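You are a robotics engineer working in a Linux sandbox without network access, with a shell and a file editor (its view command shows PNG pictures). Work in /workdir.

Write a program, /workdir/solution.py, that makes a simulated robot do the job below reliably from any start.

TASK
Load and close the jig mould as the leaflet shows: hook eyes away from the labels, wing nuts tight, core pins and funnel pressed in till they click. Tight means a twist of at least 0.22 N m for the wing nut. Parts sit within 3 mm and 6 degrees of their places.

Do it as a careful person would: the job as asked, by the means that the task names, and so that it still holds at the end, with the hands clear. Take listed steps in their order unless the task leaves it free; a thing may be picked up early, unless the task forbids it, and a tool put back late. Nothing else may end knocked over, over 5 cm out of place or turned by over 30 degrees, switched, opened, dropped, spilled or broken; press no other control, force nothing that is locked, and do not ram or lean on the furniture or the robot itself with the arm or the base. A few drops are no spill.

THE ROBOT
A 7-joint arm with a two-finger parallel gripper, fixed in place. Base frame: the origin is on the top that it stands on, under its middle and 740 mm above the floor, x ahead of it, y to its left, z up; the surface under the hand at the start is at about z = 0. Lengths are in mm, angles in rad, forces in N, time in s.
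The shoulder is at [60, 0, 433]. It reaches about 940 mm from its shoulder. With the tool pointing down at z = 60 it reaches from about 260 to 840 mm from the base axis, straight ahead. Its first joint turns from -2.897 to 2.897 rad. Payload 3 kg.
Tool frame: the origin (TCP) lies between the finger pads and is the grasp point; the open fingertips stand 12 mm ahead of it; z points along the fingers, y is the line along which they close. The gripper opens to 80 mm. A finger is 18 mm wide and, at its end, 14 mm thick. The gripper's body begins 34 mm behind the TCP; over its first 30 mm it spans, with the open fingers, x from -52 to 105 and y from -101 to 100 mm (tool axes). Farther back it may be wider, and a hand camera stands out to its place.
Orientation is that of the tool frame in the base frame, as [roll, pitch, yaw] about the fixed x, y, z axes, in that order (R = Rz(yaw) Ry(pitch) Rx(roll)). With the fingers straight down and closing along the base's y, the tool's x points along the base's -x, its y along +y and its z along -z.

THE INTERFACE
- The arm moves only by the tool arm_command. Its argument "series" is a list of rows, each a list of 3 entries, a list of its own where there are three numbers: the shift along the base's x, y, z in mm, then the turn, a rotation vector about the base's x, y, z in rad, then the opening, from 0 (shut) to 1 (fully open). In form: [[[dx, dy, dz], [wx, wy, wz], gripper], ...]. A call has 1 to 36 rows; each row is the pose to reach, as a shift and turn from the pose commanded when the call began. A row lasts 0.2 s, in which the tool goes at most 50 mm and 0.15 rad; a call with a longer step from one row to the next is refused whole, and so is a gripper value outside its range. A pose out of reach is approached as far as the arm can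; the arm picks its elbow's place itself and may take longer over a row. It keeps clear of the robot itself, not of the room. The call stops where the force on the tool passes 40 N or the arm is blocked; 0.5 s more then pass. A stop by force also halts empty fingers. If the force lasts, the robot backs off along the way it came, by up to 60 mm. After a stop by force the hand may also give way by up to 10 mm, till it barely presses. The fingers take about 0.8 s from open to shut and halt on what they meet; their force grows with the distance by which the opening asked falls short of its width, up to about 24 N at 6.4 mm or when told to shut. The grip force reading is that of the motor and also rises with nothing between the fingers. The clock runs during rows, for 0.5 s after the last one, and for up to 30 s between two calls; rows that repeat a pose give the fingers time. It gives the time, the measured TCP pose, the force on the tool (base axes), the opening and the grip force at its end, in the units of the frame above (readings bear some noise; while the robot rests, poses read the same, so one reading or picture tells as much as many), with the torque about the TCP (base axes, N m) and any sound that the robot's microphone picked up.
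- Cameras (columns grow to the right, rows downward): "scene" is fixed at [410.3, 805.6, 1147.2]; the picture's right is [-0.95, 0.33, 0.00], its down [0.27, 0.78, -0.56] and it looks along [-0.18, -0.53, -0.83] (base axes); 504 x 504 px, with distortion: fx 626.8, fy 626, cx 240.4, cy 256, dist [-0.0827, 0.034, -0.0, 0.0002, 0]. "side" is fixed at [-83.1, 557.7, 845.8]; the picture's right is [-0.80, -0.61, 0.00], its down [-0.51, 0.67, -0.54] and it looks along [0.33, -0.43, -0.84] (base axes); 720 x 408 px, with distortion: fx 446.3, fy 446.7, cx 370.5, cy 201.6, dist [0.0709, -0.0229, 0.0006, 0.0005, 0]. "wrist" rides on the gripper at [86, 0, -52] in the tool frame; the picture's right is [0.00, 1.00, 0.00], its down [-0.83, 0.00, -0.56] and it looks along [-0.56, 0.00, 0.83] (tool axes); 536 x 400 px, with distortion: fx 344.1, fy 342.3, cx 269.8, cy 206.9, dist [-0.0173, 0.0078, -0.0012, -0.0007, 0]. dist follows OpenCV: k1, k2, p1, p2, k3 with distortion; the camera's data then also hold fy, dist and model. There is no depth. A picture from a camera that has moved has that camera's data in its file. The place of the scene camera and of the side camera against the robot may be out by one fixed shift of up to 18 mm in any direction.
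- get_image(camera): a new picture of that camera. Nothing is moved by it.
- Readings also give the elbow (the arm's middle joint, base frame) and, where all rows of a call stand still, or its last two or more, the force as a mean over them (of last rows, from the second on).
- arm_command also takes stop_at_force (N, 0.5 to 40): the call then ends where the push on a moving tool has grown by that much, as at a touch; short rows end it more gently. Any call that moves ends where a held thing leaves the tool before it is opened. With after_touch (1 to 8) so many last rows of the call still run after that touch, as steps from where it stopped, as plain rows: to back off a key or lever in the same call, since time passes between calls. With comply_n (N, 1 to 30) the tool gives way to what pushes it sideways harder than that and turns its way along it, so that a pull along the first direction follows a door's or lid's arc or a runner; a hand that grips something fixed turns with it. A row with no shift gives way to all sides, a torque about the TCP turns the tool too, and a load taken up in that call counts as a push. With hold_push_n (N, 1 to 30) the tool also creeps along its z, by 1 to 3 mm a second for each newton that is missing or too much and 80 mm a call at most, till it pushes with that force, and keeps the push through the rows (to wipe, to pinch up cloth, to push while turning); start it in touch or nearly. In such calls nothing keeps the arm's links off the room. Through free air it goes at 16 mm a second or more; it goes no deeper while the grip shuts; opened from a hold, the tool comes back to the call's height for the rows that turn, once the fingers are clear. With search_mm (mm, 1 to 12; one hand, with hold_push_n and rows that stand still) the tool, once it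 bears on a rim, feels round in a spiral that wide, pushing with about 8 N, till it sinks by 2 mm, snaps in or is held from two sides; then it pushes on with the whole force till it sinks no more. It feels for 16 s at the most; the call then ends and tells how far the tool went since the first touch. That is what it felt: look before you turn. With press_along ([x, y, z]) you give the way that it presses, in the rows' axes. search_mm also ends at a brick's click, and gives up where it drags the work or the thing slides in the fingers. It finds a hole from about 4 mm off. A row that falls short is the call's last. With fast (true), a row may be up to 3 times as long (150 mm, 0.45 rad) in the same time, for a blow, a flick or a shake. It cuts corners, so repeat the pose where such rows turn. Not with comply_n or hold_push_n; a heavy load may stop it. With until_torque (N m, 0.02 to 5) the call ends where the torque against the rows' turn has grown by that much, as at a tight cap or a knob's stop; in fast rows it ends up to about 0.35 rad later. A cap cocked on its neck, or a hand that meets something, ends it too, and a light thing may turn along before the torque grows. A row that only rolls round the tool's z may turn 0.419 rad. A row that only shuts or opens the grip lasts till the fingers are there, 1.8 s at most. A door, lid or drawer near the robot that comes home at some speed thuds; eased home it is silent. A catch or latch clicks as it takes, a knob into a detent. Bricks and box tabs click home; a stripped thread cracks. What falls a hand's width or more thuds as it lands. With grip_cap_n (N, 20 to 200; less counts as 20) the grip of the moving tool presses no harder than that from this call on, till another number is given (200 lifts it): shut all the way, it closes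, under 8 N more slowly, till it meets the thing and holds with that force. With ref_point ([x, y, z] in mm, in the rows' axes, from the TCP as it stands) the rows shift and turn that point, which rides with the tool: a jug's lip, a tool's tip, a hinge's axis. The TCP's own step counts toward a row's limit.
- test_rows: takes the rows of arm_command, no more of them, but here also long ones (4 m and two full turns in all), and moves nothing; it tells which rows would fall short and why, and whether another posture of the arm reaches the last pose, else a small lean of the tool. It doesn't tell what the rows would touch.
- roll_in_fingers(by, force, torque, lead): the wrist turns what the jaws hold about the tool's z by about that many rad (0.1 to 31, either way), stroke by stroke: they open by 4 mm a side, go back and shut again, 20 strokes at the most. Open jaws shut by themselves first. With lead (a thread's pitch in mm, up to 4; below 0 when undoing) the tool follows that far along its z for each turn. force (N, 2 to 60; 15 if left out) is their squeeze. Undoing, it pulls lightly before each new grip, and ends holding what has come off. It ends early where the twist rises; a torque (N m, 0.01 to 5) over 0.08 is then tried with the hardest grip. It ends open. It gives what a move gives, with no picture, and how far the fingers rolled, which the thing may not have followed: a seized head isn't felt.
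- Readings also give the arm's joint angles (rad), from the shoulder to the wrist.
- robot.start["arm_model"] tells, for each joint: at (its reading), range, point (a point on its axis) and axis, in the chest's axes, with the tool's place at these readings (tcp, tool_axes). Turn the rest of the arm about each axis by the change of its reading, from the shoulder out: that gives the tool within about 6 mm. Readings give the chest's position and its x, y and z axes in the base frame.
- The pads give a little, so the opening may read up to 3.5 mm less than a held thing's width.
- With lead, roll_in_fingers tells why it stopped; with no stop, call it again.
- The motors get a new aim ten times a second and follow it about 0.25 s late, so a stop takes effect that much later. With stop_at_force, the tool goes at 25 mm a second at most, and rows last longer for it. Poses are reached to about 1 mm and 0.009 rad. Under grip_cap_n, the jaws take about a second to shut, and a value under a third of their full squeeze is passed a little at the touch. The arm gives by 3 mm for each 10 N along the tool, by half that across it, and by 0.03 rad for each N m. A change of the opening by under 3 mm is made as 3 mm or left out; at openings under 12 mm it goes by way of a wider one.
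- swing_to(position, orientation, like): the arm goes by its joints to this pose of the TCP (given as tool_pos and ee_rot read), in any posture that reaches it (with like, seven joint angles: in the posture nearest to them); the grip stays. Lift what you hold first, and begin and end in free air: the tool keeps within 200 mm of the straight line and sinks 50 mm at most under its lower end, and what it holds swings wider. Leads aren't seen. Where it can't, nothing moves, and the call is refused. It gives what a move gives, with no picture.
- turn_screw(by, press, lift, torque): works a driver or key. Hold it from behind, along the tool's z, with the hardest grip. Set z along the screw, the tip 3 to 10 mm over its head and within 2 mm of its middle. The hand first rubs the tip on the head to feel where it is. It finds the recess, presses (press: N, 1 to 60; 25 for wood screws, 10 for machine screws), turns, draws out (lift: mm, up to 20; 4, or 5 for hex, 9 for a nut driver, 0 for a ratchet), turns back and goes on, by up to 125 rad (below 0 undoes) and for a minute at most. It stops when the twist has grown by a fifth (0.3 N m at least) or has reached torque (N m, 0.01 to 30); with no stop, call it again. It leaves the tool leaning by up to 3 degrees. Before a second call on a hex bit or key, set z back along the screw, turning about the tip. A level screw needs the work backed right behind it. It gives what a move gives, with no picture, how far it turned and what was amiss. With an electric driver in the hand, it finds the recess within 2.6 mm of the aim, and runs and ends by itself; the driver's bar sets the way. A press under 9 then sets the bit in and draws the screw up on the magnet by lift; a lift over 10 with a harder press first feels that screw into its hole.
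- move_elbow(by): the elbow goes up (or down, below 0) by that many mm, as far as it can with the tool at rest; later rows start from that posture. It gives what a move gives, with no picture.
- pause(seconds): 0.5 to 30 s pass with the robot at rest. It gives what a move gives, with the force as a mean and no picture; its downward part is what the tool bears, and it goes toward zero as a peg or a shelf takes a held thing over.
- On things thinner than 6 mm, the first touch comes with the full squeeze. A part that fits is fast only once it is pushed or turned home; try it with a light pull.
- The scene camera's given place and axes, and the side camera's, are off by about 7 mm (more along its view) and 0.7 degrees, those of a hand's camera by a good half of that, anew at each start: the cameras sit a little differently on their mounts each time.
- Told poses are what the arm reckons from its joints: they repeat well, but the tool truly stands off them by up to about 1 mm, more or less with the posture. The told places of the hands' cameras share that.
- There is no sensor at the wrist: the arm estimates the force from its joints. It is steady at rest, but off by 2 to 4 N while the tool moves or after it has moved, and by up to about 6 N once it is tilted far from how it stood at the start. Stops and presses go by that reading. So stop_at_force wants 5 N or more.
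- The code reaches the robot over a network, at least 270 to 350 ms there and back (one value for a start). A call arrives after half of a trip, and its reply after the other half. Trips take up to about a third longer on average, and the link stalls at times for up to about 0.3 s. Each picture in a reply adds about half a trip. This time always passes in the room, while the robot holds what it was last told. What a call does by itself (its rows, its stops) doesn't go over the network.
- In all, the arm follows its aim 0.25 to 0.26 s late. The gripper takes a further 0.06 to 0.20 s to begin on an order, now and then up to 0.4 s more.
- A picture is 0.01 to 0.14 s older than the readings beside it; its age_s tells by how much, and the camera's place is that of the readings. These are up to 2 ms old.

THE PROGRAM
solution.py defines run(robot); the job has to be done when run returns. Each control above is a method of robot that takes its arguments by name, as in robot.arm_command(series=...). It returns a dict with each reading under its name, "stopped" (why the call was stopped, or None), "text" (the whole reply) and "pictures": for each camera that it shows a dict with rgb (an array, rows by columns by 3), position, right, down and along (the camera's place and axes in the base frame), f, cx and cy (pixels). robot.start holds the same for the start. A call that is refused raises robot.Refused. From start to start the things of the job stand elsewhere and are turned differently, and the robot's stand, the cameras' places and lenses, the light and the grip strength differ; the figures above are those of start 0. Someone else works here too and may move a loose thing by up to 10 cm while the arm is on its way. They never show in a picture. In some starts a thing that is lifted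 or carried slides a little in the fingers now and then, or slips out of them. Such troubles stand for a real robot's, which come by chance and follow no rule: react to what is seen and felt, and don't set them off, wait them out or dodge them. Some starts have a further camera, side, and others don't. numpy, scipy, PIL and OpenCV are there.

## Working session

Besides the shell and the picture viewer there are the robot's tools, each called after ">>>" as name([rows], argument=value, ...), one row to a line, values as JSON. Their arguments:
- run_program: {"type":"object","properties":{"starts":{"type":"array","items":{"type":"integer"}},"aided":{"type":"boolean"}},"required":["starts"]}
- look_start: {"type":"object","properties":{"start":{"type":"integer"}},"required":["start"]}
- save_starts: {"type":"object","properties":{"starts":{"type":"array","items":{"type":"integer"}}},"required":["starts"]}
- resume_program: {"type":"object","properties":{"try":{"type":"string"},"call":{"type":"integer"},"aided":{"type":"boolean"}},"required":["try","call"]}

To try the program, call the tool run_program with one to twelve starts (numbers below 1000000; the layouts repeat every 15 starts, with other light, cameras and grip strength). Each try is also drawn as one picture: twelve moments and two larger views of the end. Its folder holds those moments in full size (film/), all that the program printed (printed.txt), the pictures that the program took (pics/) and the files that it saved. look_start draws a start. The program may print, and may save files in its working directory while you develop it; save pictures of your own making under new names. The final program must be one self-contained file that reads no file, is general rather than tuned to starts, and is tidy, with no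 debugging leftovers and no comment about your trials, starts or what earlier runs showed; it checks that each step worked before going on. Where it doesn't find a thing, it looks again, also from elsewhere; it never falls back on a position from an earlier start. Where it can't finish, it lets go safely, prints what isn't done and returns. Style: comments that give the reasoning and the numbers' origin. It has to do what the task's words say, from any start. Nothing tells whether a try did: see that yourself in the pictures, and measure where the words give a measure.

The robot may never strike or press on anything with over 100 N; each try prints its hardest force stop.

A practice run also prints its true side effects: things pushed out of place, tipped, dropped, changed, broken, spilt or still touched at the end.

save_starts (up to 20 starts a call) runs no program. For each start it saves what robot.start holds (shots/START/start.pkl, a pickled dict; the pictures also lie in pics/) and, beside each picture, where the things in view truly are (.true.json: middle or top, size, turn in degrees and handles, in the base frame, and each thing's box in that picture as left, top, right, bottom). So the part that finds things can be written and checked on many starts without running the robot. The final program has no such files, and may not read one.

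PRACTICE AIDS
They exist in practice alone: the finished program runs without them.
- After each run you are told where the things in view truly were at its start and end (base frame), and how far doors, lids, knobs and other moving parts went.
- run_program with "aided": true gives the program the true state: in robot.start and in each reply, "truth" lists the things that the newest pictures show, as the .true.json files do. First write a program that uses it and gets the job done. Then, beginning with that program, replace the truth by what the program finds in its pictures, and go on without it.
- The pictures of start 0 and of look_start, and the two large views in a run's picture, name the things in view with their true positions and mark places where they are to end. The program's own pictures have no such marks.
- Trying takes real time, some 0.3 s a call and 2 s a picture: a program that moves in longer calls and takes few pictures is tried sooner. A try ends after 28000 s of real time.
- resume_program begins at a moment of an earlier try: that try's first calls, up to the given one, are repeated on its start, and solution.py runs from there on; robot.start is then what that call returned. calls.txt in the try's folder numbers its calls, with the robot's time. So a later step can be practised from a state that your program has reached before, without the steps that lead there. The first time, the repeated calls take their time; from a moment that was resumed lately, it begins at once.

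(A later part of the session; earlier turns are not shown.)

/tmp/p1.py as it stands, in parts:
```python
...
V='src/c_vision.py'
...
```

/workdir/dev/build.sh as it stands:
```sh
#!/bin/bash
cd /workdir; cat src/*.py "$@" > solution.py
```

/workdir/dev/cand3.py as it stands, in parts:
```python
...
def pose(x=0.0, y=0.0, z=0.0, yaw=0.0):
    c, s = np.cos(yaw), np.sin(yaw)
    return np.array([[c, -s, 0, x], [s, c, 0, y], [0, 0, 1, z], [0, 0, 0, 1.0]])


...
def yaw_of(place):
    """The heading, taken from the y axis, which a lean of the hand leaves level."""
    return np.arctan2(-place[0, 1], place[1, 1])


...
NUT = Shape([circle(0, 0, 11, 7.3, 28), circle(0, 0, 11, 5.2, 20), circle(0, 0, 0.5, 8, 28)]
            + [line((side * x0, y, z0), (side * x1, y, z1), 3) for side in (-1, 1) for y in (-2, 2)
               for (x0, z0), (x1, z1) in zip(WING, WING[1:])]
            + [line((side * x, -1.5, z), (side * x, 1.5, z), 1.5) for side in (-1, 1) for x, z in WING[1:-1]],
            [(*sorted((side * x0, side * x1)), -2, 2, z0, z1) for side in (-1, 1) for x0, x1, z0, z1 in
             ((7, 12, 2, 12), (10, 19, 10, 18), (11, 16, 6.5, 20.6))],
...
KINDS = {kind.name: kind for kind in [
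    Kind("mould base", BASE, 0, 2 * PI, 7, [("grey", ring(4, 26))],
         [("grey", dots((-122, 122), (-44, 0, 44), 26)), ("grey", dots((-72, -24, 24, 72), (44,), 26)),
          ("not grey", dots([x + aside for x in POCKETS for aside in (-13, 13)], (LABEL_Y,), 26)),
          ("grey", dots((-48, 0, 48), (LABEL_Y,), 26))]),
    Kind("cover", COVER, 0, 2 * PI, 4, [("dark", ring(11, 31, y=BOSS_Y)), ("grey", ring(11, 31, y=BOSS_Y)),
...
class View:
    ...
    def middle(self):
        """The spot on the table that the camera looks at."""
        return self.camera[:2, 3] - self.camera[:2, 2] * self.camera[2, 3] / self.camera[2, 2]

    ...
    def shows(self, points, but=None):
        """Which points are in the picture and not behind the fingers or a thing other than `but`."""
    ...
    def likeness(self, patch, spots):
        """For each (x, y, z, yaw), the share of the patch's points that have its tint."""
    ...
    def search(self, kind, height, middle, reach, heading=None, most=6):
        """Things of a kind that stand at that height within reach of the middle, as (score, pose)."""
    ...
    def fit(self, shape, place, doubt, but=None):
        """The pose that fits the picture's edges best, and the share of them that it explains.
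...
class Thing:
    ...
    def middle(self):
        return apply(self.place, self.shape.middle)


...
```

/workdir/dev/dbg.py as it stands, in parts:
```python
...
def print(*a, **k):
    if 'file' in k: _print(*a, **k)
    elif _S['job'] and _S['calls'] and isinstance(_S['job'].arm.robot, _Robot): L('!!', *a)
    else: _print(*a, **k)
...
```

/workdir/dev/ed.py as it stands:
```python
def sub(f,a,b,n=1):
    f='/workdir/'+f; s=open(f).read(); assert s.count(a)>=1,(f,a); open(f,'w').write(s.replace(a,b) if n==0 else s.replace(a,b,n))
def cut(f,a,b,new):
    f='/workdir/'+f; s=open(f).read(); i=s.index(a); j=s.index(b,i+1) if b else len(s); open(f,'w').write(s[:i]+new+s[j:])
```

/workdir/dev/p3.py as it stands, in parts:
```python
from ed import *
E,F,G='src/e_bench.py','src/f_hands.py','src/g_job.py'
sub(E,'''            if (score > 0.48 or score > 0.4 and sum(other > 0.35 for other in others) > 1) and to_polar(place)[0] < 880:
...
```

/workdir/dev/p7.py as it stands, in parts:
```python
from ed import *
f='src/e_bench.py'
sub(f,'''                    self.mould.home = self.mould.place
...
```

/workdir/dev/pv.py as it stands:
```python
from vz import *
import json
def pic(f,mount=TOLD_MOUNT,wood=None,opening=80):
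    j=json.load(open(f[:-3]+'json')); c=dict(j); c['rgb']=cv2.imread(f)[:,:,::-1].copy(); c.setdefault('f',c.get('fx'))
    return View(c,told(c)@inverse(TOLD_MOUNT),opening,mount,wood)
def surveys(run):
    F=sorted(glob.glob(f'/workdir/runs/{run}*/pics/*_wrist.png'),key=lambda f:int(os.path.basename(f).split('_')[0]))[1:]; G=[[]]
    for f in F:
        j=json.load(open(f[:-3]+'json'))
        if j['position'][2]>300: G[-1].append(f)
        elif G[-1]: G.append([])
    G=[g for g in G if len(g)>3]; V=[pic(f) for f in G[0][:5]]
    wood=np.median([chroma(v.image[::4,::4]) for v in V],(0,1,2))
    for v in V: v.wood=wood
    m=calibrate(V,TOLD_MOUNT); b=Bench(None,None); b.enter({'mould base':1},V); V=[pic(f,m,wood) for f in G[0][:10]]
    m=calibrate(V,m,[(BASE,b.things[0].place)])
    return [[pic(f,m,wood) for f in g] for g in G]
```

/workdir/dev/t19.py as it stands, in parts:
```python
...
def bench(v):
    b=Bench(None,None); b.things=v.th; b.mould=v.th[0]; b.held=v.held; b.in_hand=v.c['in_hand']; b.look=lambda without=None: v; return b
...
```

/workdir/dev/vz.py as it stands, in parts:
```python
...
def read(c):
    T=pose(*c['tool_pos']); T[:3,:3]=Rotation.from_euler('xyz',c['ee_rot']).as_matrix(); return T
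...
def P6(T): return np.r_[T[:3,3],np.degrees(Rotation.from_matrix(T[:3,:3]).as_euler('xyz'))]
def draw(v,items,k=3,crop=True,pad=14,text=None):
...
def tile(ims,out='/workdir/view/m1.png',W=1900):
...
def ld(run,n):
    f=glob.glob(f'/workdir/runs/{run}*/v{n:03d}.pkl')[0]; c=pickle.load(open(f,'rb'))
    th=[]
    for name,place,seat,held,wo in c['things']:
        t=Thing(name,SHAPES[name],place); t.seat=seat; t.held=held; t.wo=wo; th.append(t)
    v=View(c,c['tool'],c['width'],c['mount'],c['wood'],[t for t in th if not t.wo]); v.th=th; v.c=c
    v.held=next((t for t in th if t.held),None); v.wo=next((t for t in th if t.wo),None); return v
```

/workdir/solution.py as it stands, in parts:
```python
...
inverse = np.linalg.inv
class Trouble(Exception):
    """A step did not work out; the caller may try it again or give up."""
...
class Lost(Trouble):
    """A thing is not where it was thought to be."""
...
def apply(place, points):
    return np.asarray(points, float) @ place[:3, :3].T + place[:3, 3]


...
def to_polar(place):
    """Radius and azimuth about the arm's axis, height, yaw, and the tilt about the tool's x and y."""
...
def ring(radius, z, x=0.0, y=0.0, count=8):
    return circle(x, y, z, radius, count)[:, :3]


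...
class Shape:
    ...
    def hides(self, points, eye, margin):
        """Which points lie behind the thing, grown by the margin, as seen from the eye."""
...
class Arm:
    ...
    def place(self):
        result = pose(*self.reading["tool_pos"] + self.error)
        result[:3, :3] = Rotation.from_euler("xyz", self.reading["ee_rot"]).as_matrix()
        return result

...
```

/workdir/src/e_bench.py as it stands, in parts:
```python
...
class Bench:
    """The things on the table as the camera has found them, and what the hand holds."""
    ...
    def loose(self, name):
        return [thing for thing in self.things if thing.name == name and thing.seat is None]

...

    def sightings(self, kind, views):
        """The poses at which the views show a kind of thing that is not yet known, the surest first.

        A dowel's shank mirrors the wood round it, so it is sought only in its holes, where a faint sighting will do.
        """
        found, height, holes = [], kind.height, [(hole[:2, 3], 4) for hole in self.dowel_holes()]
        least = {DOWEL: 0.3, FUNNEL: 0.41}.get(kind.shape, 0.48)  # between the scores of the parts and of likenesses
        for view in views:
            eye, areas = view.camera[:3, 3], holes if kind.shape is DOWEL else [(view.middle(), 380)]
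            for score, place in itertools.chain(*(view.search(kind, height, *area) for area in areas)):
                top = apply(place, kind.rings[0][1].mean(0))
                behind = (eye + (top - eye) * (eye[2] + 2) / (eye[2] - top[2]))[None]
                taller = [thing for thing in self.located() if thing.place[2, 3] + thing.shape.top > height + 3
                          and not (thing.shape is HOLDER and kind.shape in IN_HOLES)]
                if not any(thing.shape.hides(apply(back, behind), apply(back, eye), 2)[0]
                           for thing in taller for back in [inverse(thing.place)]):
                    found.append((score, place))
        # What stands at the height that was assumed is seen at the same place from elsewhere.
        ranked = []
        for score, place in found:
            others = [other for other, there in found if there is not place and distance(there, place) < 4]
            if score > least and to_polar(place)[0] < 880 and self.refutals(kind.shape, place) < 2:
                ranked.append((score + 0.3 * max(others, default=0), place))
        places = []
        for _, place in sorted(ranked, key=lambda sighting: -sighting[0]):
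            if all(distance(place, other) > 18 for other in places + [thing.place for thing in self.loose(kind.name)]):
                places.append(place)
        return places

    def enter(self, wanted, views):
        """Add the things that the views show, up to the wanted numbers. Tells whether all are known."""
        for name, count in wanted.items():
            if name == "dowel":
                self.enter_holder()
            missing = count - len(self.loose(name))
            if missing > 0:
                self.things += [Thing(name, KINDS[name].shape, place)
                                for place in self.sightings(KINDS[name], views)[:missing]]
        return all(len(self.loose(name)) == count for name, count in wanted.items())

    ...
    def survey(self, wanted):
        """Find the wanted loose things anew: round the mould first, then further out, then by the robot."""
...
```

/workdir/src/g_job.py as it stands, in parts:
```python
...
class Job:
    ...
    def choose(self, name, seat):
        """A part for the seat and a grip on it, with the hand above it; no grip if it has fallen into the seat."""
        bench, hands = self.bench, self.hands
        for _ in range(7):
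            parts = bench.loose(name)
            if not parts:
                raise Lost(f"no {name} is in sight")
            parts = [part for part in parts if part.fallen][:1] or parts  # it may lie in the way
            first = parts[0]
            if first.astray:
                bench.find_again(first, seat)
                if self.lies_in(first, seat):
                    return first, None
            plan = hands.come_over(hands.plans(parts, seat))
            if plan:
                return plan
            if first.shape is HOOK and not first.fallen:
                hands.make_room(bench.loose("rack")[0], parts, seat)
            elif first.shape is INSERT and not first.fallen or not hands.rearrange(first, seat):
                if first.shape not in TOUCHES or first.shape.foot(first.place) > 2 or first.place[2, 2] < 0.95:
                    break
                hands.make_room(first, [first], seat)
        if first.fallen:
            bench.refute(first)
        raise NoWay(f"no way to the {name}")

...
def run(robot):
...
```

>>> run_program(starts=[221,224,216,219,222,220,215,218,223,225], aided=false)

```text
start 221: the program ran to its end; ended at 2073 s after 1292 calls; force stops 0; side effects: none; picture: runs/054_start221/film.png
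truly, at the start (base frame, mm): mould base middle [245.0, 65.0, 32.0], turned -90.0 degrees; cavity insert middle [82.0, 331.0, 9.0], turned -48.0 degrees; heavy jig hook middle [117.0, -166.0, 19.0], turned -76.0 degrees; cavity insert middle [350.0, 245.0, 9.0], turned -60.0 degrees; heavy jig hook middle [129.0, -212.0, 19.0], turned -76.0 degrees; cavity insert middle [386.0, 347.0, 9.0], turned -59.0 degrees; heavy jig hook middle [141.0, -259.0, 19.0], turned -76.0 degrees; cavity insert middle [225.0, 241.0, 9.0], turned -91.0 degrees; heavy jig hook middle [153.0, -305.0, 19.0], turned -76.0 degrees; dowel pin middle [378.0, -170.0, 27.0], turned -99.0 degrees; dowel pin middle [370.0, -218.0, 27.0], turned -99.0 degrees; mould cover middle [411.0, 37.0, 16.0], turned -90.0 degrees; thick washer middle [219.0, 383.0, 4.0], turned -87.0 degrees; thick washer middle [312.0, 358.0, 4.0], turned -119.0 degrees; wing nut middle [337.0, 435.0, 11.0], turned -35.0 degrees; wing nut middle [443.0, 447.0, 11.0], turned -132.0 degrees
truly, at the end (base frame, mm): mould base middle [246.0, 66.0, 32.0], turned -92.0 degrees; cavity insert middle [248.0, 138.0, 27.0], turned -91.0 degrees; heavy jig hook middle [240.0, -4.0, 35.0], turned -92.0 degrees; cavity insert middle [246.0, 90.0, 27.0], turned -91.0 degrees; heavy jig hook middle [241.0, 43.0, 35.0], turned -91.0 degrees; cavity insert middle [245.0, 42.0, 27.0], turned -92.0 degrees; heavy jig hook middle [245.0, 139.0, 35.0], turned -90.0 degrees; cavity insert middle [244.0, -6.0, 27.0], turned -92.0 degrees; heavy jig hook middle [242.0, 91.0, 35.0], turned -90.0 degrees; dowel pin middle [267.0, -47.0, 34.0], turned 101.0 degrees; dowel pin middle [273.0, 178.0, 34.0], turned 122.0 degrees; mould cover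 middle [247.0, 67.0, 52.0], turned -92.0 degrees; thick washer middle [229.0, 179.0, 50.0], turned 65.0 degrees; thick washer middle [223.0, -46.0, 50.0], turned 23.0 degrees; wing nut middle [223.0, -46.0, 64.0], turned -125.0 degrees; wing nut middle [229.0, 180.0, 65.0], turned 12.0 degrees
Trying again: the arm stopped in row 4: the held thing left the tool.
Trying again: the green insert is not where it was.
Trying again: the arm stopped in row 10: the held thing left the tool.
The mould is loaded and closed.

start 224: the program ran to its end; ended at 2338 s after 1376 calls; force stops 1, the hardest at 40 N; side effects: none; picture: runs/054_start224/film.png
truly, at the start (base frame, mm): mould base middle [290.0, -57.0, 32.0], turned -135.0 degrees; cavity insert middle [314.0, 190.0, 9.0], turned -145.0 degrees; heavy jig hook middle [134.0, -251.0, 19.0], turned -124.0 degrees; cavity insert middle [544.0, 5.0, 9.0], turned -131.0 degrees; heavy jig hook middle [107.0, -291.0, 19.0], turned -124.0 degrees; cavity insert middle [542.0, 115.0, 9.0], turned -133.0 degrees; heavy jig hook middle [80.0, -330.0, 19.0], turned -124.0 degrees; cavity insert middle [388.0, 113.0, 9.0], turned -125.0 degrees; heavy jig hook middle [53.0, -370.0, 19.0], turned -124.0 degrees; dowel pin middle [327.0, -294.0, 27.0], turned -124.0 degrees; dowel pin middle [300.0, -335.0, 27.0], turned -124.0 degrees; mould cover middle [443.0, -161.0, 16.0], turned -127.0 degrees; thick washer middle [362.0, 254.0, 4.0], turned -103.0 degrees; thick washer middle [538.0, 188.0, 4.0], turned -121.0 degrees; wing nut middle [670.0, 6.0, 11.0], turned -153.0 degrees; wing nut middle [584.0, 166.0, 11.0], turned -160.0 degrees
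truly, at the end (base frame, mm): mould base middle [287.0, -57.0, 32.0], turned -137.0 degrees; cavity insert middle [340.0, -7.0, 27.0], turned -137.0 degrees; heavy jig hook middle [338.0, -4.0, 35.0], turned -137.0 degrees; cavity insert middle [304.0, -40.0, 27.0], turned -137.0 degrees; heavy jig hook middle [302.0, -37.0, 35.0], turned -136.0 degrees; cavity insert middle [270.0, -73.0, 27.0], turned -136.0 degrees; heavy jig hook middle [234.0, -103.0, 35.0], turned -136.0 degrees; cavity insert middle [235.0, -106.0, 27.0], turned -136.0 degrees; heavy jig hook middle [268.0, -69.0, 35.0], turned -136.0 degrees; dowel pin middle [222.0, -152.0, 34.0], turned 55.0 degrees; dowel pin middle [386.0, 4.0, 34.0], turned -103.0 degrees; mould cover middle [288.0, -58.0, 52.0], turned -137.0 degrees; thick washer middle [356.0, 36.0, 50.0], turned 165.0 degrees; thick washer middle [191.0, -120.0, 50.0], turned 20.0 degrees; wing nut middle [355.0, 35.0, 65.0], turned 121.0 degrees; wing nut middle [191.0, -120.0, 64.0], turned -167.0 degrees
Trying again: the arm stopped in row 4: the held thing left the tool.
Trying again: the arm stopped in row 3: the held thing left the tool.
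Trying again: the arm stopped in row 1: the held thing left the tool.
Trying again: the wing nut does not take the thread.
Trying again: the arm stopped in row 22: the held thing left the tool.
Trying again: the arm stopped in row 3: the held thing left the tool.
Trying again: the arm stopped in row 4: the held thing left the tool.
The mould is loaded and closed.

start 216: the program ran to its end; ended at 1683 s after 1011 calls; force stops 2, the hardest at 44 N; side effects: none; picture: runs/054_start216/film.png
truly, at the start (base frame, mm): mould base middle [245.0, -335.0, 32.0], turned -90.0 degrees; cavity insert middle [185.0, -48.0, 9.0], turned -91.0 degrees; heavy jig hook middle [91.0, -550.0, 19.0], turned -78.0 degrees; cavity insert middle [415.0, -170.0, 9.0], turned -117.0 degrees; heavy jig hook middle [101.0, -597.0, 19.0], turned -78.0 degrees; cavity insert middle [358.0, -60.0, 9.0], turned -56.0 degrees; heavy jig hook middle [111.0, -644.0, 19.0], turned -78.0 degrees; cavity insert middle [269.0, -163.0, 9.0], turned -95.0 degrees; heavy jig hook middle [121.0, -691.0, 19.0], turned -78.0 degrees; dowel pin middle [452.0, -564.0, 27.0], turned -117.0 degrees; dowel pin middle [430.0, -607.0, 27.0], turned -117.0 degrees; mould cover middle [439.0, -348.0, 16.0], turned -90.0 degrees; thick washer middle [280.0, -92.0, 4.0], turned -57.0 degrees; thick washer middle [216.0, 30.0, 4.0], turned -123.0 degrees; wing nut middle [298.0, 53.0, 11.0], turned -93.0 degrees; wing nut middle [272.0, -39.0, 11.0], turned -155.0 degrees
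truly, at the end (base frame, mm): mould base middle [245.0, -334.0, 32.0], turned -91.0 degrees; cavity insert middle [246.0, -263.0, 27.0], turned -91.0 degrees; heavy jig hook middle [242.0, -407.0, 35.0], turned -90.0 degrees; cavity insert middle [246.0, -311.0, 27.0], turned -91.0 degrees; heavy jig hook middle [242.0, -359.0, 35.0], turned -91.0 degrees; cavity insert middle [245.0, -359.0, 27.0], turned -91.0 degrees; heavy jig hook middle [243.0, -263.0, 35.0], turned -90.0 degrees; cavity insert middle [244.0, -407.0, 27.0], turned -91.0 degrees; heavy jig hook middle [244.0, -310.0, 35.0], turned -91.0 degrees; dowel pin middle [267.0, -448.0, 34.0], turned -99.0 degrees; dowel pin middle [271.0, -222.0, 34.0], turned -53.0 degrees; mould cover middle [245.0, -334.0, 52.0], turned -91.0 degrees; thick washer middle [227.0, -221.0, 50.0], turned -15.0 degrees; thick washer middle [223.0, -447.0, 50.0], turned 66.0 degrees; wing nut middle [223.0, -447.0, 64.0], turned -115.0 degrees; wing nut middle [226.0, -221.0, 65.0], turned 180.0 degrees
The mould is loaded and closed.

start 219: the program ran to its end; ended at 2077 s after 1185 calls; force stops 1, the hardest at 40 N; side effects: none; picture: runs/054_start219/film.png
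truly, at the start (base frame, mm): mould base middle [245.0, -35.0, 32.0], turned -90.0 degrees; cavity insert middle [135.0, 249.0, 9.0], turned -80.0 degrees; heavy jig hook middle [83.0, -195.0, 19.0], turned -82.0 degrees; cavity insert middle [391.0, 157.0, 9.0], turned -72.0 degrees; heavy jig hook middle [90.0, -242.0, 19.0], turned -82.0 degrees; cavity insert middle [349.0, 228.0, 9.0], turned -114.0 degrees; heavy jig hook middle [97.0, -290.0, 19.0], turned -82.0 degrees; cavity insert middle [187.0, 127.0, 9.0], turned -89.0 degrees; heavy jig hook middle [103.0, -337.0, 19.0], turned -82.0 degrees; dowel pin middle [418.0, -258.0, 27.0], turned -92.0 degrees; dowel pin middle [416.0, -306.0, 27.0], turned -92.0 degrees; mould cover middle [407.0, -48.0, 16.0], turned -94.0 degrees; thick washer middle [211.0, 258.0, 4.0], turned -76.0 degrees; thick washer middle [283.0, 290.0, 4.0], turned -89.0 degrees; wing nut middle [241.0, 375.0, 11.0], turned -42.0 degrees; wing nut middle [420.0, 344.0, 11.0], turned -85.0 degrees
truly, at the end (base frame, mm): mould base middle [271.0, -39.0, 32.0], turned -89.0 degrees; heavy jig hook middle [268.0, -62.0, 35.0], turned -89.0 degrees; cavity insert middle [270.0, -15.0, 27.0], turned -89.0 degrees; heavy jig hook middle [269.0, -110.0, 35.0], turned -89.0 degrees; cavity insert middle [271.0, -63.0, 27.0], turned -89.0 degrees; heavy jig hook middle [267.0, 33.0, 35.0], turned -88.0 degrees; heavy jig hook middle [267.0, -14.0, 35.0], turned -89.0 degrees; dowel pin middle [297.0, -152.0, 34.0], turned 106.0 degrees; dowel pin middle [293.0, 74.0, 34.0], turned 125.0 degrees; mould cover middle [272.0, -40.0, 52.0], turned -89.0 degrees; thick washer middle [252.0, -153.0, 50.0], turned 23.0 degrees; thick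 washer middle [250.0, 73.0, 50.0], turned 46.0 degrees; wing nut middle [253.0, -153.0, 64.0], turned -51.0 degrees; wing nut middle [250.0, 73.0, 65.0], turned -41.0 degrees; core pin middle [295.0, -59.0, 49.0], turned 133.0 degrees; core pin middle [294.0, 37.0, 49.0], turned 129.0 degrees
Trying again: the hook is not where it was.
The mould is loaded and closed.

start 222: the program ran to its end; ended at 1723 s after 1030 calls; force stops 3, the hardest at 49 N; side effects: none; picture: runs/054_start222/film.png
truly, at the start (base frame, mm): mould base middle [245.0, 65.0, 32.0], turned -90.0 degrees; cavity insert middle [229.0, 354.0, 9.0], turned -84.0 degrees; heavy jig hook middle [206.0, -180.0, 19.0], turned -98.0 degrees; cavity insert middle [462.0, 222.0, 9.0], turned -119.0 degrees; heavy jig hook middle [199.0, -227.0, 19.0], turned -98.0 degrees; cavity insert middle [323.0, 268.0, 9.0], turned -86.0 degrees; heavy jig hook middle [193.0, -275.0, 19.0], turned -98.0 degrees; cavity insert middle [225.0, 280.0, 9.0], turned -112.0 degrees; heavy jig hook middle [187.0, -322.0, 19.0], turned -98.0 degrees; dowel pin middle [459.0, -155.0, 27.0], turned -99.0 degrees; dowel pin middle [451.0, -202.0, 27.0], turned -99.0 degrees; mould cover middle [409.0, 36.0, 16.0], turned -110.0 degrees; thick washer middle [153.0, 383.0, 4.0], turned -61.0 degrees; thick washer middle [230.0, 453.0, 4.0], turned -99.0 degrees; wing nut middle [421.0, 356.0, 11.0], turned -91.0 degrees; wing nut middle [337.0, 387.0, 11.0], turned -88.0 degrees
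truly, at the end (base frame, mm): mould base middle [246.0, 65.0, 32.0], turned -89.0 degrees; cavity insert middle [245.0, 137.0, 27.0], turned -89.0 degrees; heavy jig hook middle [241.0, 138.0, 35.0], turned -87.0 degrees; cavity insert middle [245.0, 89.0, 27.0], turned -89.0 degrees; heavy jig hook middle [241.0, 90.0, 35.0], turned -88.0 degrees; cavity insert middle [247.0, 41.0, 27.0], turned -89.0 degrees; heavy jig hook middle [243.0, -5.0, 35.0], turned -89.0 degrees; cavity insert middle [248.0, -7.0, 27.0], turned -89.0 degrees; heavy jig hook middle [243.0, 42.0, 35.0], turned -87.0 degrees; dowel pin middle [272.0, -48.0, 34.0], turned 104.0 degrees; dowel pin middle [269.0, 178.0, 34.0], turned 124.0 degrees; mould cover middle [247.0, 65.0, 52.0], turned -89.0 degrees; thick washer middle [228.0, -49.0, 50.0], turned 53.0 degrees; thick washer middle [225.0, 178.0, 50.0], turned 21.0 degrees; wing nut middle [228.0, -49.0, 64.0], turned -125.0 degrees; wing nut middle [224.0, 177.0, 65.0], turned 2.0 degrees
The mould is loaded and closed.

start 220: the program ran to its end; ended at 1786 s after 1101 calls; force stops 2, the hardest at 40 N; side effects: none; picture: runs/054_start220/film.png
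truly, at the start (base frame, mm): mould base middle [245.0, 65.0, 32.0], turned -90.0 degrees; cavity insert middle [127.0, 317.0, 9.0], turned -124.0 degrees; heavy jig hook middle [226.0, -147.0, 19.0], turned -102.0 degrees; cavity insert middle [369.0, 272.0, 9.0], turned -104.0 degrees; heavy jig hook middle [216.0, -194.0, 19.0], turned -102.0 degrees; cavity insert middle [314.0, 361.0, 9.0], turned -93.0 degrees; heavy jig hook middle [206.0, -241.0, 19.0], turned -102.0 degrees; cavity insert middle [245.0, 246.0, 9.0], turned -126.0 degrees; heavy jig hook middle [195.0, -288.0, 19.0], turned -102.0 degrees; dowel pin middle [361.0, -186.0, 27.0], turned -82.0 degrees; dowel pin middle [368.0, -233.0, 27.0], turned -82.0 degrees; mould cover middle [413.0, 84.0, 16.0], turned -76.0 degrees; thick washer middle [212.0, 393.0, 4.0], turned -79.0 degrees; thick washer middle [197.0, 347.0, 4.0], turned -73.0 degrees; wing nut middle [272.0, 456.0, 11.0], turned -33.0 degrees; wing nut middle [390.0, 336.0, 11.0], turned -139.0 degrees
truly, at the end (base frame, mm): mould base middle [257.0, 66.0, 32.0], turned -90.0 degrees; cavity insert middle [256.0, 138.0, 27.0], turned -90.0 degrees; heavy jig hook middle [253.0, -4.0, 35.0], turned -90.0 degrees; cavity insert middle [256.0, 90.0, 27.0], turned -90.0 degrees; heavy jig hook middle [253.0, 138.0, 35.0], turned -88.0 degrees; cavity insert middle [257.0, 42.0, 27.0], turned -90.0 degrees; heavy jig hook middle [252.0, 91.0, 35.0], turned -88.0 degrees; cavity insert middle [257.0, -6.0, 27.0], turned -90.0 degrees; heavy jig hook middle [252.0, 43.0, 35.0], turned -88.0 degrees; dowel pin middle [281.0, -47.0, 34.0], turned 124.0 degrees; dowel pin middle [280.0, 179.0, 34.0], turned 146.0 degrees; mould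 cover middle [257.0, 67.0, 52.0], turned -90.0 degrees; thick washer middle [237.0, -47.0, 50.0], turned 23.0 degrees; thick washer middle [236.0, 178.0, 50.0], turned 42.0 degrees; wing nut middle [237.0, -47.0, 64.0], turned -111.0 degrees; wing nut middle [236.0, 179.0, 65.0], turned 2.0 degrees
The mould is loaded and closed.

start 215: the program ran to its end; ended at 1832 s after 1117 calls; force stops 0; side effects: none; picture: runs/054_start215/film.png
truly, at the start (base frame, mm): mould base middle [245.0, 65.0, 32.0], turned -90.0 degrees; cavity insert middle [89.0, 290.0, 9.0], turned -120.0 degrees; heavy jig hook middle [154.0, -166.0, 19.0], turned -110.0 degrees; cavity insert middle [389.0, 286.0, 9.0], turned -95.0 degrees; heavy jig hook middle [137.0, -211.0, 19.0], turned -110.0 degrees; cavity insert middle [311.0, 353.0, 9.0], turned -77.0 degrees; heavy jig hook middle [121.0, -256.0, 19.0], turned -110.0 degrees; cavity insert middle [245.0, 277.0, 9.0], turned -118.0 degrees; heavy jig hook middle [105.0, -302.0, 19.0], turned -110.0 degrees; dowel pin middle [451.0, -160.0, 27.0], turned -119.0 degrees; dowel pin middle [428.0, -201.0, 27.0], turned -119.0 degrees; mould cover middle [405.0, 74.0, 16.0], turned -72.0 degrees; thick washer middle [139.0, 352.0, 4.0], turned -81.0 degrees; thick washer middle [172.0, 302.0, 4.0], turned -120.0 degrees; wing nut middle [321.0, 432.0, 11.0], turned -95.0 degrees; wing nut middle [411.0, 417.0, 11.0], turned -107.0 degrees
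truly, at the end (base frame, mm): mould base middle [245.0, 65.0, 32.0], turned -89.0 degrees; cavity insert middle [244.0, 138.0, 27.0], turned -89.0 degrees; heavy jig hook middle [241.0, 42.0, 35.0], turned -88.0 degrees; cavity insert middle [244.0, 89.0, 27.0], turned -89.0 degrees; heavy jig hook middle [242.0, -5.0, 35.0], turned -89.0 degrees; cavity insert middle [245.0, 42.0, 27.0], turned -89.0 degrees; heavy jig hook middle [240.0, 137.0, 35.0], turned -87.0 degrees; cavity insert middle [246.0, -6.0, 27.0], turned -89.0 degrees; heavy jig hook middle [240.0, 90.0, 35.0], turned -87.0 degrees; dowel pin middle [272.0, -48.0, 34.0], turned 83.0 degrees; dowel pin middle [267.0, 178.0, 34.0], turned 125.0 degrees; mould cover middle [246.0, 65.0, 52.0], turned -89.0 degrees; thick washer middle [224.0, 178.0, 50.0], turned 32.0 degrees; thick washer middle [227.0, -48.0, 50.0], turned -53.0 degrees; wing nut middle [227.0, -48.0, 64.0], turned -95.0 degrees; wing nut middle [223.0, 178.0, 65.0], turned -25.0 degrees
The mould is loaded and closed.

start 218: the program ran to its end; ended at 2152 s after 1326 calls; force stops 2, the hardest at 40 N; side effects: none; picture: runs/054_start218/film.png
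truly, at the start (base frame, mm): mould base middle [245.0, 65.0, 32.0], turned -90.0 degrees; cavity insert middle [158.0, 345.0, 9.0], turned -82.0 degrees; heavy jig hook middle [189.0, -125.0, 19.0], turned -82.0 degrees; cavity insert middle [423.0, 246.0, 9.0], turned -79.0 degrees; heavy jig hook middle [195.0, -172.0, 19.0], turned -82.0 degrees; cavity insert middle [381.0, 331.0, 9.0], turned -105.0 degrees; heavy jig hook middle [202.0, -220.0, 19.0], turned -82.0 degrees; cavity insert middle [314.0, 233.0, 9.0], turned -96.0 degrees; heavy jig hook middle [209.0, -267.0, 19.0], turned -82.0 degrees; dowel pin middle [439.0, -187.0, 27.0], turned -117.0 degrees; dowel pin middle [417.0, -230.0, 27.0], turned -117.0 degrees; mould cover middle [360.0, 35.0, 16.0], turned -88.0 degrees; thick washer middle [181.0, 422.0, 4.0], turned -89.0 degrees; thick washer middle [244.0, 422.0, 4.0], turned -86.0 degrees; wing nut middle [297.0, 416.0, 11.0], turned -109.0 degrees; wing nut middle [492.0, 347.0, 11.0], turned -121.0 degrees
truly, at the end (base frame, mm): mould base middle [248.0, 65.0, 32.0], turned -89.0 degrees; cavity insert middle [247.0, 137.0, 27.0], turned -89.0 degrees; heavy jig hook middle [245.0, -6.0, 35.0], turned -88.0 degrees; cavity insert middle [247.0, 89.0, 27.0], turned -89.0 degrees; heavy jig hook middle [244.0, 137.0, 35.0], turned -88.0 degrees; cavity insert middle [249.0, 41.0, 27.0], turned -90.0 degrees; heavy jig hook middle [243.0, 89.0, 35.0], turned -88.0 degrees; cavity insert middle [249.0, -7.0, 27.0], turned -89.0 degrees; heavy jig hook middle [244.0, 41.0, 35.0], turned -88.0 degrees; dowel pin middle [274.0, -48.0, 34.0], turned 84.0 degrees; dowel pin middle [271.0, 178.0, 34.0], turned 125.0 degrees; mould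 cover middle [249.0, 65.0, 52.0], turned -89.0 degrees; thick washer middle [227.0, 177.0, 50.0], turned 24.0 degrees; thick washer middle [230.0, -49.0, 50.0], turned 70.0 degrees; wing nut middle [226.0, 177.0, 65.0], turned 26.0 degrees; wing nut middle [230.0, -49.0, 64.0], turned -47.0 degrees
Trying again: the arm stopped in row 3: the held thing left the tool.
Trying again: the green insert is not where it was.
Trying again: the arm stopped in row 16: the held thing left the tool.
The mould is loaded and closed.

start 223: the program ran to its end; ended at 2106 s after 1347 calls; force stops 0; side effects: none; picture: runs/054_start223/film.png
truly, at the start (base frame, mm): mould base middle [290.0, -56.0, 32.0], turned -135.0 degrees; cavity insert middle [375.0, 249.0, 9.0], turned -97.0 degrees; heavy jig hook middle [114.0, -208.0, 19.0], turned -145.0 degrees; cavity insert middle [524.0, 28.0, 9.0], turned -137.0 degrees; heavy jig hook middle [74.0, -235.0, 19.0], turned -145.0 degrees; cavity insert middle [476.0, 141.0, 9.0], turned -141.0 degrees; heavy jig hook middle [35.0, -263.0, 19.0], turned -145.0 degrees; cavity insert middle [366.0, 133.0, 9.0], turned -141.0 degrees; heavy jig hook middle [-4.0, -290.0, 19.0], turned -145.0 degrees; dowel pin middle [258.0, -376.0, 27.0], turned -155.0 degrees; dowel pin middle [215.0, -396.0, 27.0], turned -155.0 degrees; mould cover middle [400.0, -134.0, 16.0], turned -128.0 degrees; thick washer middle [492.0, 258.0, 4.0], turned -166.0 degrees; thick washer middle [547.0, 104.0, 4.0], turned -140.0 degrees; wing nut middle [534.0, 215.0, 11.0], turned -127.0 degrees; wing nut middle [710.0, 40.0, 11.0], turned 165.0 degrees
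truly, at the end (base frame, mm): mould base middle [325.0, -90.0, 32.0], turned -135.0 degrees; cavity insert middle [375.0, -39.0, 27.0], turned -134.0 degrees; heavy jig hook middle [340.0, -70.0, 35.0], turned -133.0 degrees; cavity insert middle [342.0, -73.0, 27.0], turned -135.0 degrees; heavy jig hook middle [372.0, -35.0, 35.0], turned -134.0 degrees; cavity insert middle [308.0, -107.0, 27.0], turned -134.0 degrees; heavy jig hook middle [306.0, -103.0, 35.0], turned -134.0 degrees; cavity insert middle [274.0, -141.0, 27.0], turned -135.0 degrees; heavy jig hook middle [272.0, -137.0, 35.0], turned -134.0 degrees; dowel pin middle [421.0, -27.0, 34.0], turned -168.0 degrees; dowel pin middle [263.0, -188.0, 34.0], turned 79.0 degrees; mould cover middle [325.0, -92.0, 52.0], turned -135.0 degrees; thick washer middle [390.0, 5.0, 50.0], turned 141.0 degrees; thick washer middle [231.0, -157.0, 50.0], turned -22.0 degrees; wing nut middle [390.0, 4.0, 67.0], turned 45.0 degrees; wing nut middle [710.0, 40.0, 11.0], turned 165.0 degrees
Trying again: the arm stopped in row 7: the held thing left the tool.
Trying again: the arm stopped in row 4: the held thing left the tool.
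Trying again: no wing nut is in sight.
Trying again: no wing nut is in sight.
Trying again: no wing nut is in sight.
Trying again: no wing nut is in sight.
Trying again: no wing nut is in sight.
Trying again: no wing nut is in sight.
Trying again: no wing nut is in sight.
Trying again: no wing nut is in sight.
Trying again: no wing nut is in sight.
Gave up on wing nut 2: no wing nut is in sight.
Not done: wing nut 2, tightening wing nut 2, tightening wing nut 1, checking wing nut 2, putting the mould back, core pin 1, core pin 2, core pin 3, core pin 4, the funnel, clearing the hand.

start 225: the program ran to its end; ended at 1936 s after 1188 calls; force stops 1, the hardest at 40 N; side effects: none; picture: runs/054_start225/film.png
truly, at the start (base frame, mm): mould base middle [245.0, 65.0, 32.0], turned -90.0 degrees; cavity insert middle [176.0, 350.0, 9.0], turned -70.0 degrees; heavy jig hook middle [206.0, -156.0, 19.0], turned -107.0 degrees; cavity insert middle [388.0, 281.0, 9.0], turned -69.0 degrees; heavy jig hook middle [192.0, -202.0, 19.0], turned -107.0 degrees; cavity insert middle [433.0, 347.0, 9.0], turned -102.0 degrees; heavy jig hook middle [178.0, -248.0, 19.0], turned -107.0 degrees; cavity insert middle [162.0, 242.0, 9.0], turned -67.0 degrees; heavy jig hook middle [165.0, -294.0, 19.0], turned -107.0 degrees; dowel pin middle [358.0, -174.0, 27.0], turned -85.0 degrees; dowel pin middle [361.0, -222.0, 27.0], turned -85.0 degrees; mould cover middle [421.0, 62.0, 16.0], turned -87.0 degrees; thick washer middle [190.0, 421.0, 4.0], turned -96.0 degrees; thick washer middle [256.0, 437.0, 4.0], turned -118.0 degrees; wing nut middle [314.0, 334.0, 11.0], turned -49.0 degrees; wing nut middle [335.0, 413.0, 11.0], turned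 -106.0 degrees
truly, at the end (base frame, mm): mould base middle [264.0, 69.0, 32.0], turned -96.0 degrees; cavity insert middle [272.0, 141.0, 27.0], turned -97.0 degrees; heavy jig hook middle [252.0, 0.0, 35.0], turned -96.0 degrees; cavity insert middle [266.0, 94.0, 27.0], turned -96.0 degrees; heavy jig hook middle [270.0, 141.0, 35.0], turned -96.0 degrees; cavity insert middle [261.0, 46.0, 27.0], turned -96.0 degrees; heavy jig hook middle [263.0, 94.0, 35.0], turned -95.0 degrees; cavity insert middle [256.0, -2.0, 27.0], turned -97.0 degrees; heavy jig hook middle [257.0, 47.0, 35.0], turned -97.0 degrees; dowel pin middle [275.0, -45.0, 34.0], turned 117.0 degrees; dowel pin middle [301.0, 179.0, 34.0], turned 140.0 degrees; mould cover middle [265.0, 70.0, 52.0], turned -97.0 degrees; thick washer middle [231.0, -41.0, 50.0], turned 14.0 degrees; thick washer middle [257.0, 184.0, 50.0], turned -16.0 degrees; wing nut middle [232.0, -41.0, 64.0], turned -91.0 degrees; wing nut middle [257.0, 184.0, 65.0], turned 19.0 degrees
Trying again: no way to the seat of the yellow insert.
Trying again: the arm stopped in row 4: the held thing left the tool.
The mould is loaded and closed.
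```

```bash
cd /workdir; cmp solution.py dev/cand3.py && echo same; cd dev; cat > t62.py <<'E'
from pv import *
G=surveys('054_start223'); print([len(g) for g in G]); k=KINDS['wing nut']; ims=[]
P=pose(710,40,0,np.radians(165))
for gi,g in enumerate(G[:1]+G[-1:]):
  for n,v in enumerate(g[:18]):
    if not v.shows(np.array([[710,40,11.]]))[0]: continue
    p,s=v.fit(NUT,P,[3,3,0,0,0,0.1]); sp=np.array([[*p[:3,3],yaw_of(p)]])
    R=v.search(k,0,v.middle(),380)
    print(gi,n,v.middle().round(),[round(float(v.likeness((t,pts-k.pivot),sp)[0]),2) for t,pts in k.rings+k.patches],round(s,2),[(round(float(s),2),*p[:2,3].round().astype(int).tolist()) for s,p in R])
    ims.append(draw(v,[(NUT,p)],k=4,pad=30,text=f'{gi} {n}'))
tile(ims)
E
timeout 300 python3 t62.py
```

```text
same
[18, 126]
0 6 [576.  63.] [0.8, 0.97, 0.94] 0.42 [(0.53, 534, 214), (0.39, 644, 366), (0.36, 709, 39), (0.36, 644, 367), (0.36, 643, 366), (0.33, 643, 367)]
0 15 [711. -16.] [0.73, 0.96, 0.84] 0.47 [(0.58, 534, 214), (0.38, 709, 39), (0.35, 534, 214), (0.35, 534, 213), (0.32, 534, 213), (0.28, 630, -46)]
0 16 [641. 224.] [0.87, 0.96, 0.93] 0.41 [(0.54, 534, 214), (0.41, 710, 40), (0.33, 791, 206), (0.29, 791, 206), (0.28, 795, 205), (0.22, 793, 206)]
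1 2 [612.  31.] [0.75, 0.96, 0.86] 0.42 [(0.39, 711, 39), (0.34, 630, -49), (0.33, 629, -49), (0.26, 439, -37), (0.24, 646, -49), (0.21, 649, -52)]
1 11 [747. -44.] [0.72, 0.96, 0.86] 0.46 [(0.39, 709, 39), (0.31, 645, -48), (0.27, 630, -45), (0.27, 647, -48), (0.24, 638, -39), (0.24, 636, -40)]
1 12 [674. 196.] [0.87, 0.97, 0.92] 0.49 [(0.45, 709, 39), (0.36, 645, 355), (0.32, 791, 209), (0.32, 792, 211), (0.28, 789, 208), (0.28, 789, 208)]
1 16 [612.  34.] [0.74, 0.96, 0.86] 0.39 [(0.35, 711, 39), (0.3, 630, -48), (0.27, 630, -47), (0.26, 710, 38), (0.25, 439, -37), (0.22, 708, 37)]
```

View /workdir/view/m1.png

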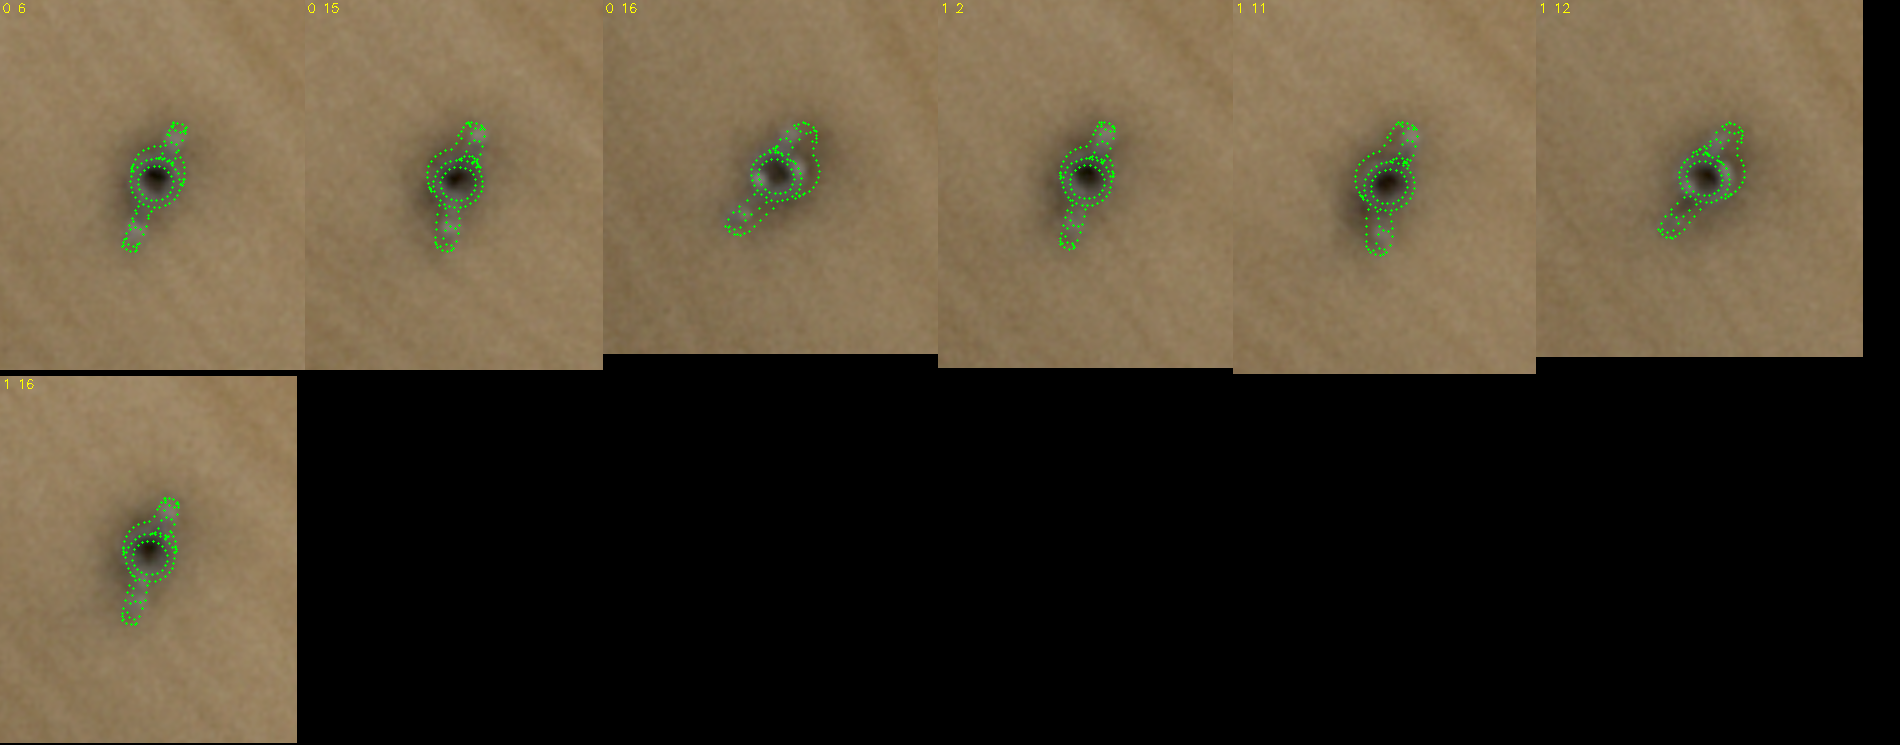

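```bash
cd /workdir/dev; cat > p8.py <<'E'
from ed import *
f='src/e_bench.py'
sub(f,'''    def sightings(self, kind, views):''','''    def sightings(self, kind, views, dim):''')
sub(f,'''        A dowel's shank mirrors the wood round it, so it is sought only in its holes, where a faint sighting will do.
''','''        A dowel's shank mirrors the wood round it, so it is sought only in its holes, where a faint sighting will do.
        Likenesses come from clutter, so with `dim` a fainter one also does for what lies alone on the bare wood.
''')
sub(f,'''                if not any(thing.shape.hides(apply(back, behind), apply(back, eye), 2)[0]
                           for thing in taller for back in [inverse(thing.place)]):
                    found.append((score, place))
''','''                alone = view.likeness(("wood", ring(kind.radius + 22, 0, count=24)), np.r_[top[:2], 0, 0][None]) > 0.85
                if not any(thing.shape.hides(apply(back, behind), apply(back, eye), 2)[0]
                           for thing in taller for back in [inverse(thing.place)]):
                    found.append((score + 0.15 * (dim and alone[0]), place))
''')
sub(f,'''    def enter(self, wanted, views):''','''    def enter(self, wanted, views, dim=False):''')
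sub(f,'''self.sightings(KINDS[name], views)[:missing]''','''self.sightings(KINDS[name], views, dim)[:missing]''')
f='src/g_job.py'
sub(f,'''        for _ in range(7):
            parts = bench.loose(name)
            if not parts:
                raise Lost(f"no {name} is in sight")
''','''        if not bench.loose(name):
            self.survey()
            bench.enter({name: 1}, bench.views, dim=True)
        for _ in range(7):
            parts = bench.loose(name)
            if not parts:
                raise Trouble(f"no {name} is in sight")
''')
E
python3 p8.py; cd ..; dev/build.sh; awk 'length>120' solution.py; cp solution.py dev/cand4.py; cd dev; cat > t63.py <<'E'
from pv import *
import re
from multiprocessing import Pool
k=KINDS['wing nut']
def table(V,T):
    out=[]
    for v in V:
        for s,p in v.search(k,0,v.middle(),380):
            a=v.likeness(("wood",ring(k.radius+22,0,count=24)),np.r_[p[:2,3],0,0][None])[0]
            if s>0.27 and to_polar(p)[0]<880: out.append((any(np.hypot(*(p[:2,3]-t))<18 for t in T),round(float(s),2),round(float(a),2),p[:2,3].round().tolist()))
    tr=[o[1:3] for o in out if o[0]]; fl=sorted([o[1:] for o in out if not o[0]],key=lambda o:-o[1])
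    return f"true {tr[:7]}\n    false {fl[:4]}"
def one(run):
    if run.startswith('054'):
        G=surveys(run); V=G[-1][:14]
        b=Bench(None,None); r=[P6(p)[[0,1,5]].round().tolist() for p in b.sightings(k,V,True)]
        return f"{run} {r} "+table(V,[(710,40),(534,215)])
    log=open(f'/workdir/runs/{run}/log.txt').read()
    n=int(re.search(r'survey (\d+) views',log)[1]); last=ld(run,n+1); V=[]
    for j in range(1,n+1):
        v=ld(run,j); v.wood=last.wood; v.camera=v.tool@last.c['mount']; v.things=[]; V.append(v)
    return run+' '+table(V,[t.place[:2,3] for t in last.th if t.name=='wing nut'])
if __name__=='__main__':
    with Pool(2) as p:
        for o in p.imap(one,['054_start223','050_start164','050_start152','050_start162','050_start154','050_start155','050_start161','049_start142','049_start141','049_start143','047_start114','049_start145']): print(o,flush=True)
E
time timeout 200 python3 t63.py
```

```text
054_start223 [[709.0, 39.0, 164.0], [96.0, -381.0, 121.0], [379.0, 37.0, 40.0], [187.0, -339.0, 109.0]] true [(0.39, 0.97), (0.39, 0.96), (0.45, 0.96)]
    false [(0.32, 0.9, [142.0, -360.0]), (0.33, 0.88, [95.0, -382.0]), (0.37, 0.85, [187.0, -339.0]), (0.34, 0.85, [96.0, -381.0])]
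050_start164 true [(0.4, 0.64), (0.6, 0.81), (0.38, 0.8), (0.36, 0.8), (0.34, 0.83), (0.58, 0.87), (0.45, 0.89)]
    false [(0.36, 0.87, [656.0, 333.0]), (0.32, 0.86, [282.0, -252.0]), (0.34, 0.86, [657.0, 332.0]), (0.29, 0.86, [656.0, 333.0])]
050_start152 true [(0.53, 0.93), (0.38, 0.93), (0.53, 0.72), (0.69, 0.93), (0.53, 0.92), (0.47, 0.93), (0.41, 0.93)]
    false [(0.4, 0.84, [228.0, -322.0]), (0.43, 0.83, [646.0, 366.0]), (0.4, 0.82, [645.0, 366.0]), (0.39, 0.81, [645.0, 366.0])]
050_start162 true [(0.55, 0.8), (0.53, 0.73), (0.69, 0.93), (0.58, 0.93), (0.47, 0.93), (0.42, 0.93), (0.33, 0.93)]
    false [(0.32, 0.84, [402.0, -159.0]), (0.37, 0.75, [197.0, 613.0]), (0.37, 0.75, [197.0, 612.0]), (0.34, 0.74, [196.0, 612.0])]
050_start154 true [(0.63, 0.84), (0.6, 0.86), (0.45, 0.83), (0.42, 0.83), (0.4, 0.83), (0.35, 0.83), (0.56, 0.92)]
    false [(0.38, 0.96, [317.0, -253.0]), (0.33, 0.96, [316.0, -252.0]), (0.37, 0.95, [293.0, -298.0]), (0.37, 0.93, [293.0, -297.0])]
050_start155 true [(0.55, 0.9), (0.61, 0.94), (0.52, 0.92), (0.6, 0.9)]
    false [(0.31, 0.78, [503.0, -94.0]), (0.3, 0.78, [503.0, -94.0]), (0.34, 0.76, [198.0, 614.0]), (0.35, 0.75, [197.0, 613.0])]
050_start161 true [(0.53, 0.93), (0.51, 0.92), (0.48, 0.96), (0.59, 0.93), (0.37, 0.94), (0.34, 0.93), (0.33, 0.93)]
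    false [(0.34, 0.88, [296.0, -313.0]), (0.29, 0.88, [296.0, -313.0]), (0.32, 0.87, [317.0, -173.0]), (0.27, 0.87, [317.0, -173.0])]
049_start142 true [(0.56, 0.75), (0.4, 0.76), (0.37, 0.78), (0.68, 0.96), (0.67, 0.92), (0.5, 0.96), (0.79, 0.97)]
    false [(0.3, 0.89, [319.0, -614.0]), (0.28, 0.86, [179.0, 193.0]), (0.44, 0.84, [315.0, 174.0]), (0.33, 0.83, [180.0, 190.0])]
049_start141 true [(0.56, 0.85), (0.53, 0.91), (0.43, 0.85), (0.42, 0.85), (0.31, 0.83), (0.64, 0.96), (0.61, 0.96)]
    false [(0.27, 0.89, [231.0, 156.0]), (0.34, 0.87, [334.0, -679.0]), (0.41, 0.86, [293.0, 195.0]), (0.38, 0.85, [304.0, 200.0])]
049_start143 true [(0.51, 0.89), (0.57, 0.84), (0.55, 0.88), (0.41, 0.84), (0.33, 0.84), (0.61, 0.95), (0.6, 0.94)]
    false [(0.35, 0.94, [335.0, -246.0]), (0.35, 0.94, [335.0, -246.0]), (0.3, 0.92, [311.0, -291.0]), (0.38, 0.91, [312.0, -291.0])]
047_start114 true [(0.54, 0.8), (0.67, 0.91), (0.56, 0.91), (0.42, 0.92), (0.4, 0.92), (0.62, 0.9), (0.74, 0.94)]
    false [(0.39, 0.87, [360.0, -266.0]), (0.35, 0.87, [386.0, 555.0]), (0.38, 0.86, [360.0, -267.0]), (0.29, 0.86, [234.0, 495.0])]
049_start145 true [(0.42, 0.82), (0.41, 0.88), (0.27, 0.9), (0.48, 0.86), (0.53, 0.9), (0.44, 0.96), (0.54, 0.83)]
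    false [(0.35, 0.95, [302.0, -241.0]), (0.36, 0.93, [308.0, -291.0]), (0.34, 0.93, [309.0, -291.0]), (0.34, 0.93, [308.0, -290.0])]
real	1m57.435s
user	3m42.583s
sys	0m0.924s
```

```bash
cd /workdir; sed -i 's/np.r_\[top\[:2\], 0, 0\]\[None\]) > 0.85/np.r_[top[:2], 0, 0][None]) > 0.89/' src/e_bench.py; dev/build.sh; awk 'length>120' solution.py; cp solution.py dev/cand4.py; diff solution.py dev/cand3.py; python3 -c "import solution"
```

```text
1290c1290
<     def sightings(self, kind, views, dim):
---
>     def sightings(self, kind, views):
1294d1293
<         Likenesses come from clutter, so with `dim` a fainter one also does for what lies alone on the bare wood.
1305d1303
<                 alone = view.likeness(("wood", ring(kind.radius + 22, 0, count=24)), np.r_[top[:2], 0, 0][None]) > 0.89
1308c1306
<                     found.append((score + 0.15 * (dim and alone[0]), place))
---
>                     found.append((score, place))
1321c1319
<     def enter(self, wanted, views, dim=False):
---
>     def enter(self, wanted, views):
1329c1327
<                                 for place in self.sightings(KINDS[name], views, dim)[:missing]]
---
>                                 for place in self.sightings(KINDS[name], views)[:missing]]
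2191,2193d2188
<         if not bench.loose(name):
<             self.survey()
<             bench.enter({name: 1}, bench.views, dim=True)
2197c2192
<                 raise Trouble(f"no {name} is in sight")
---
>                 raise Lost(f"no {name} is in sight")
```

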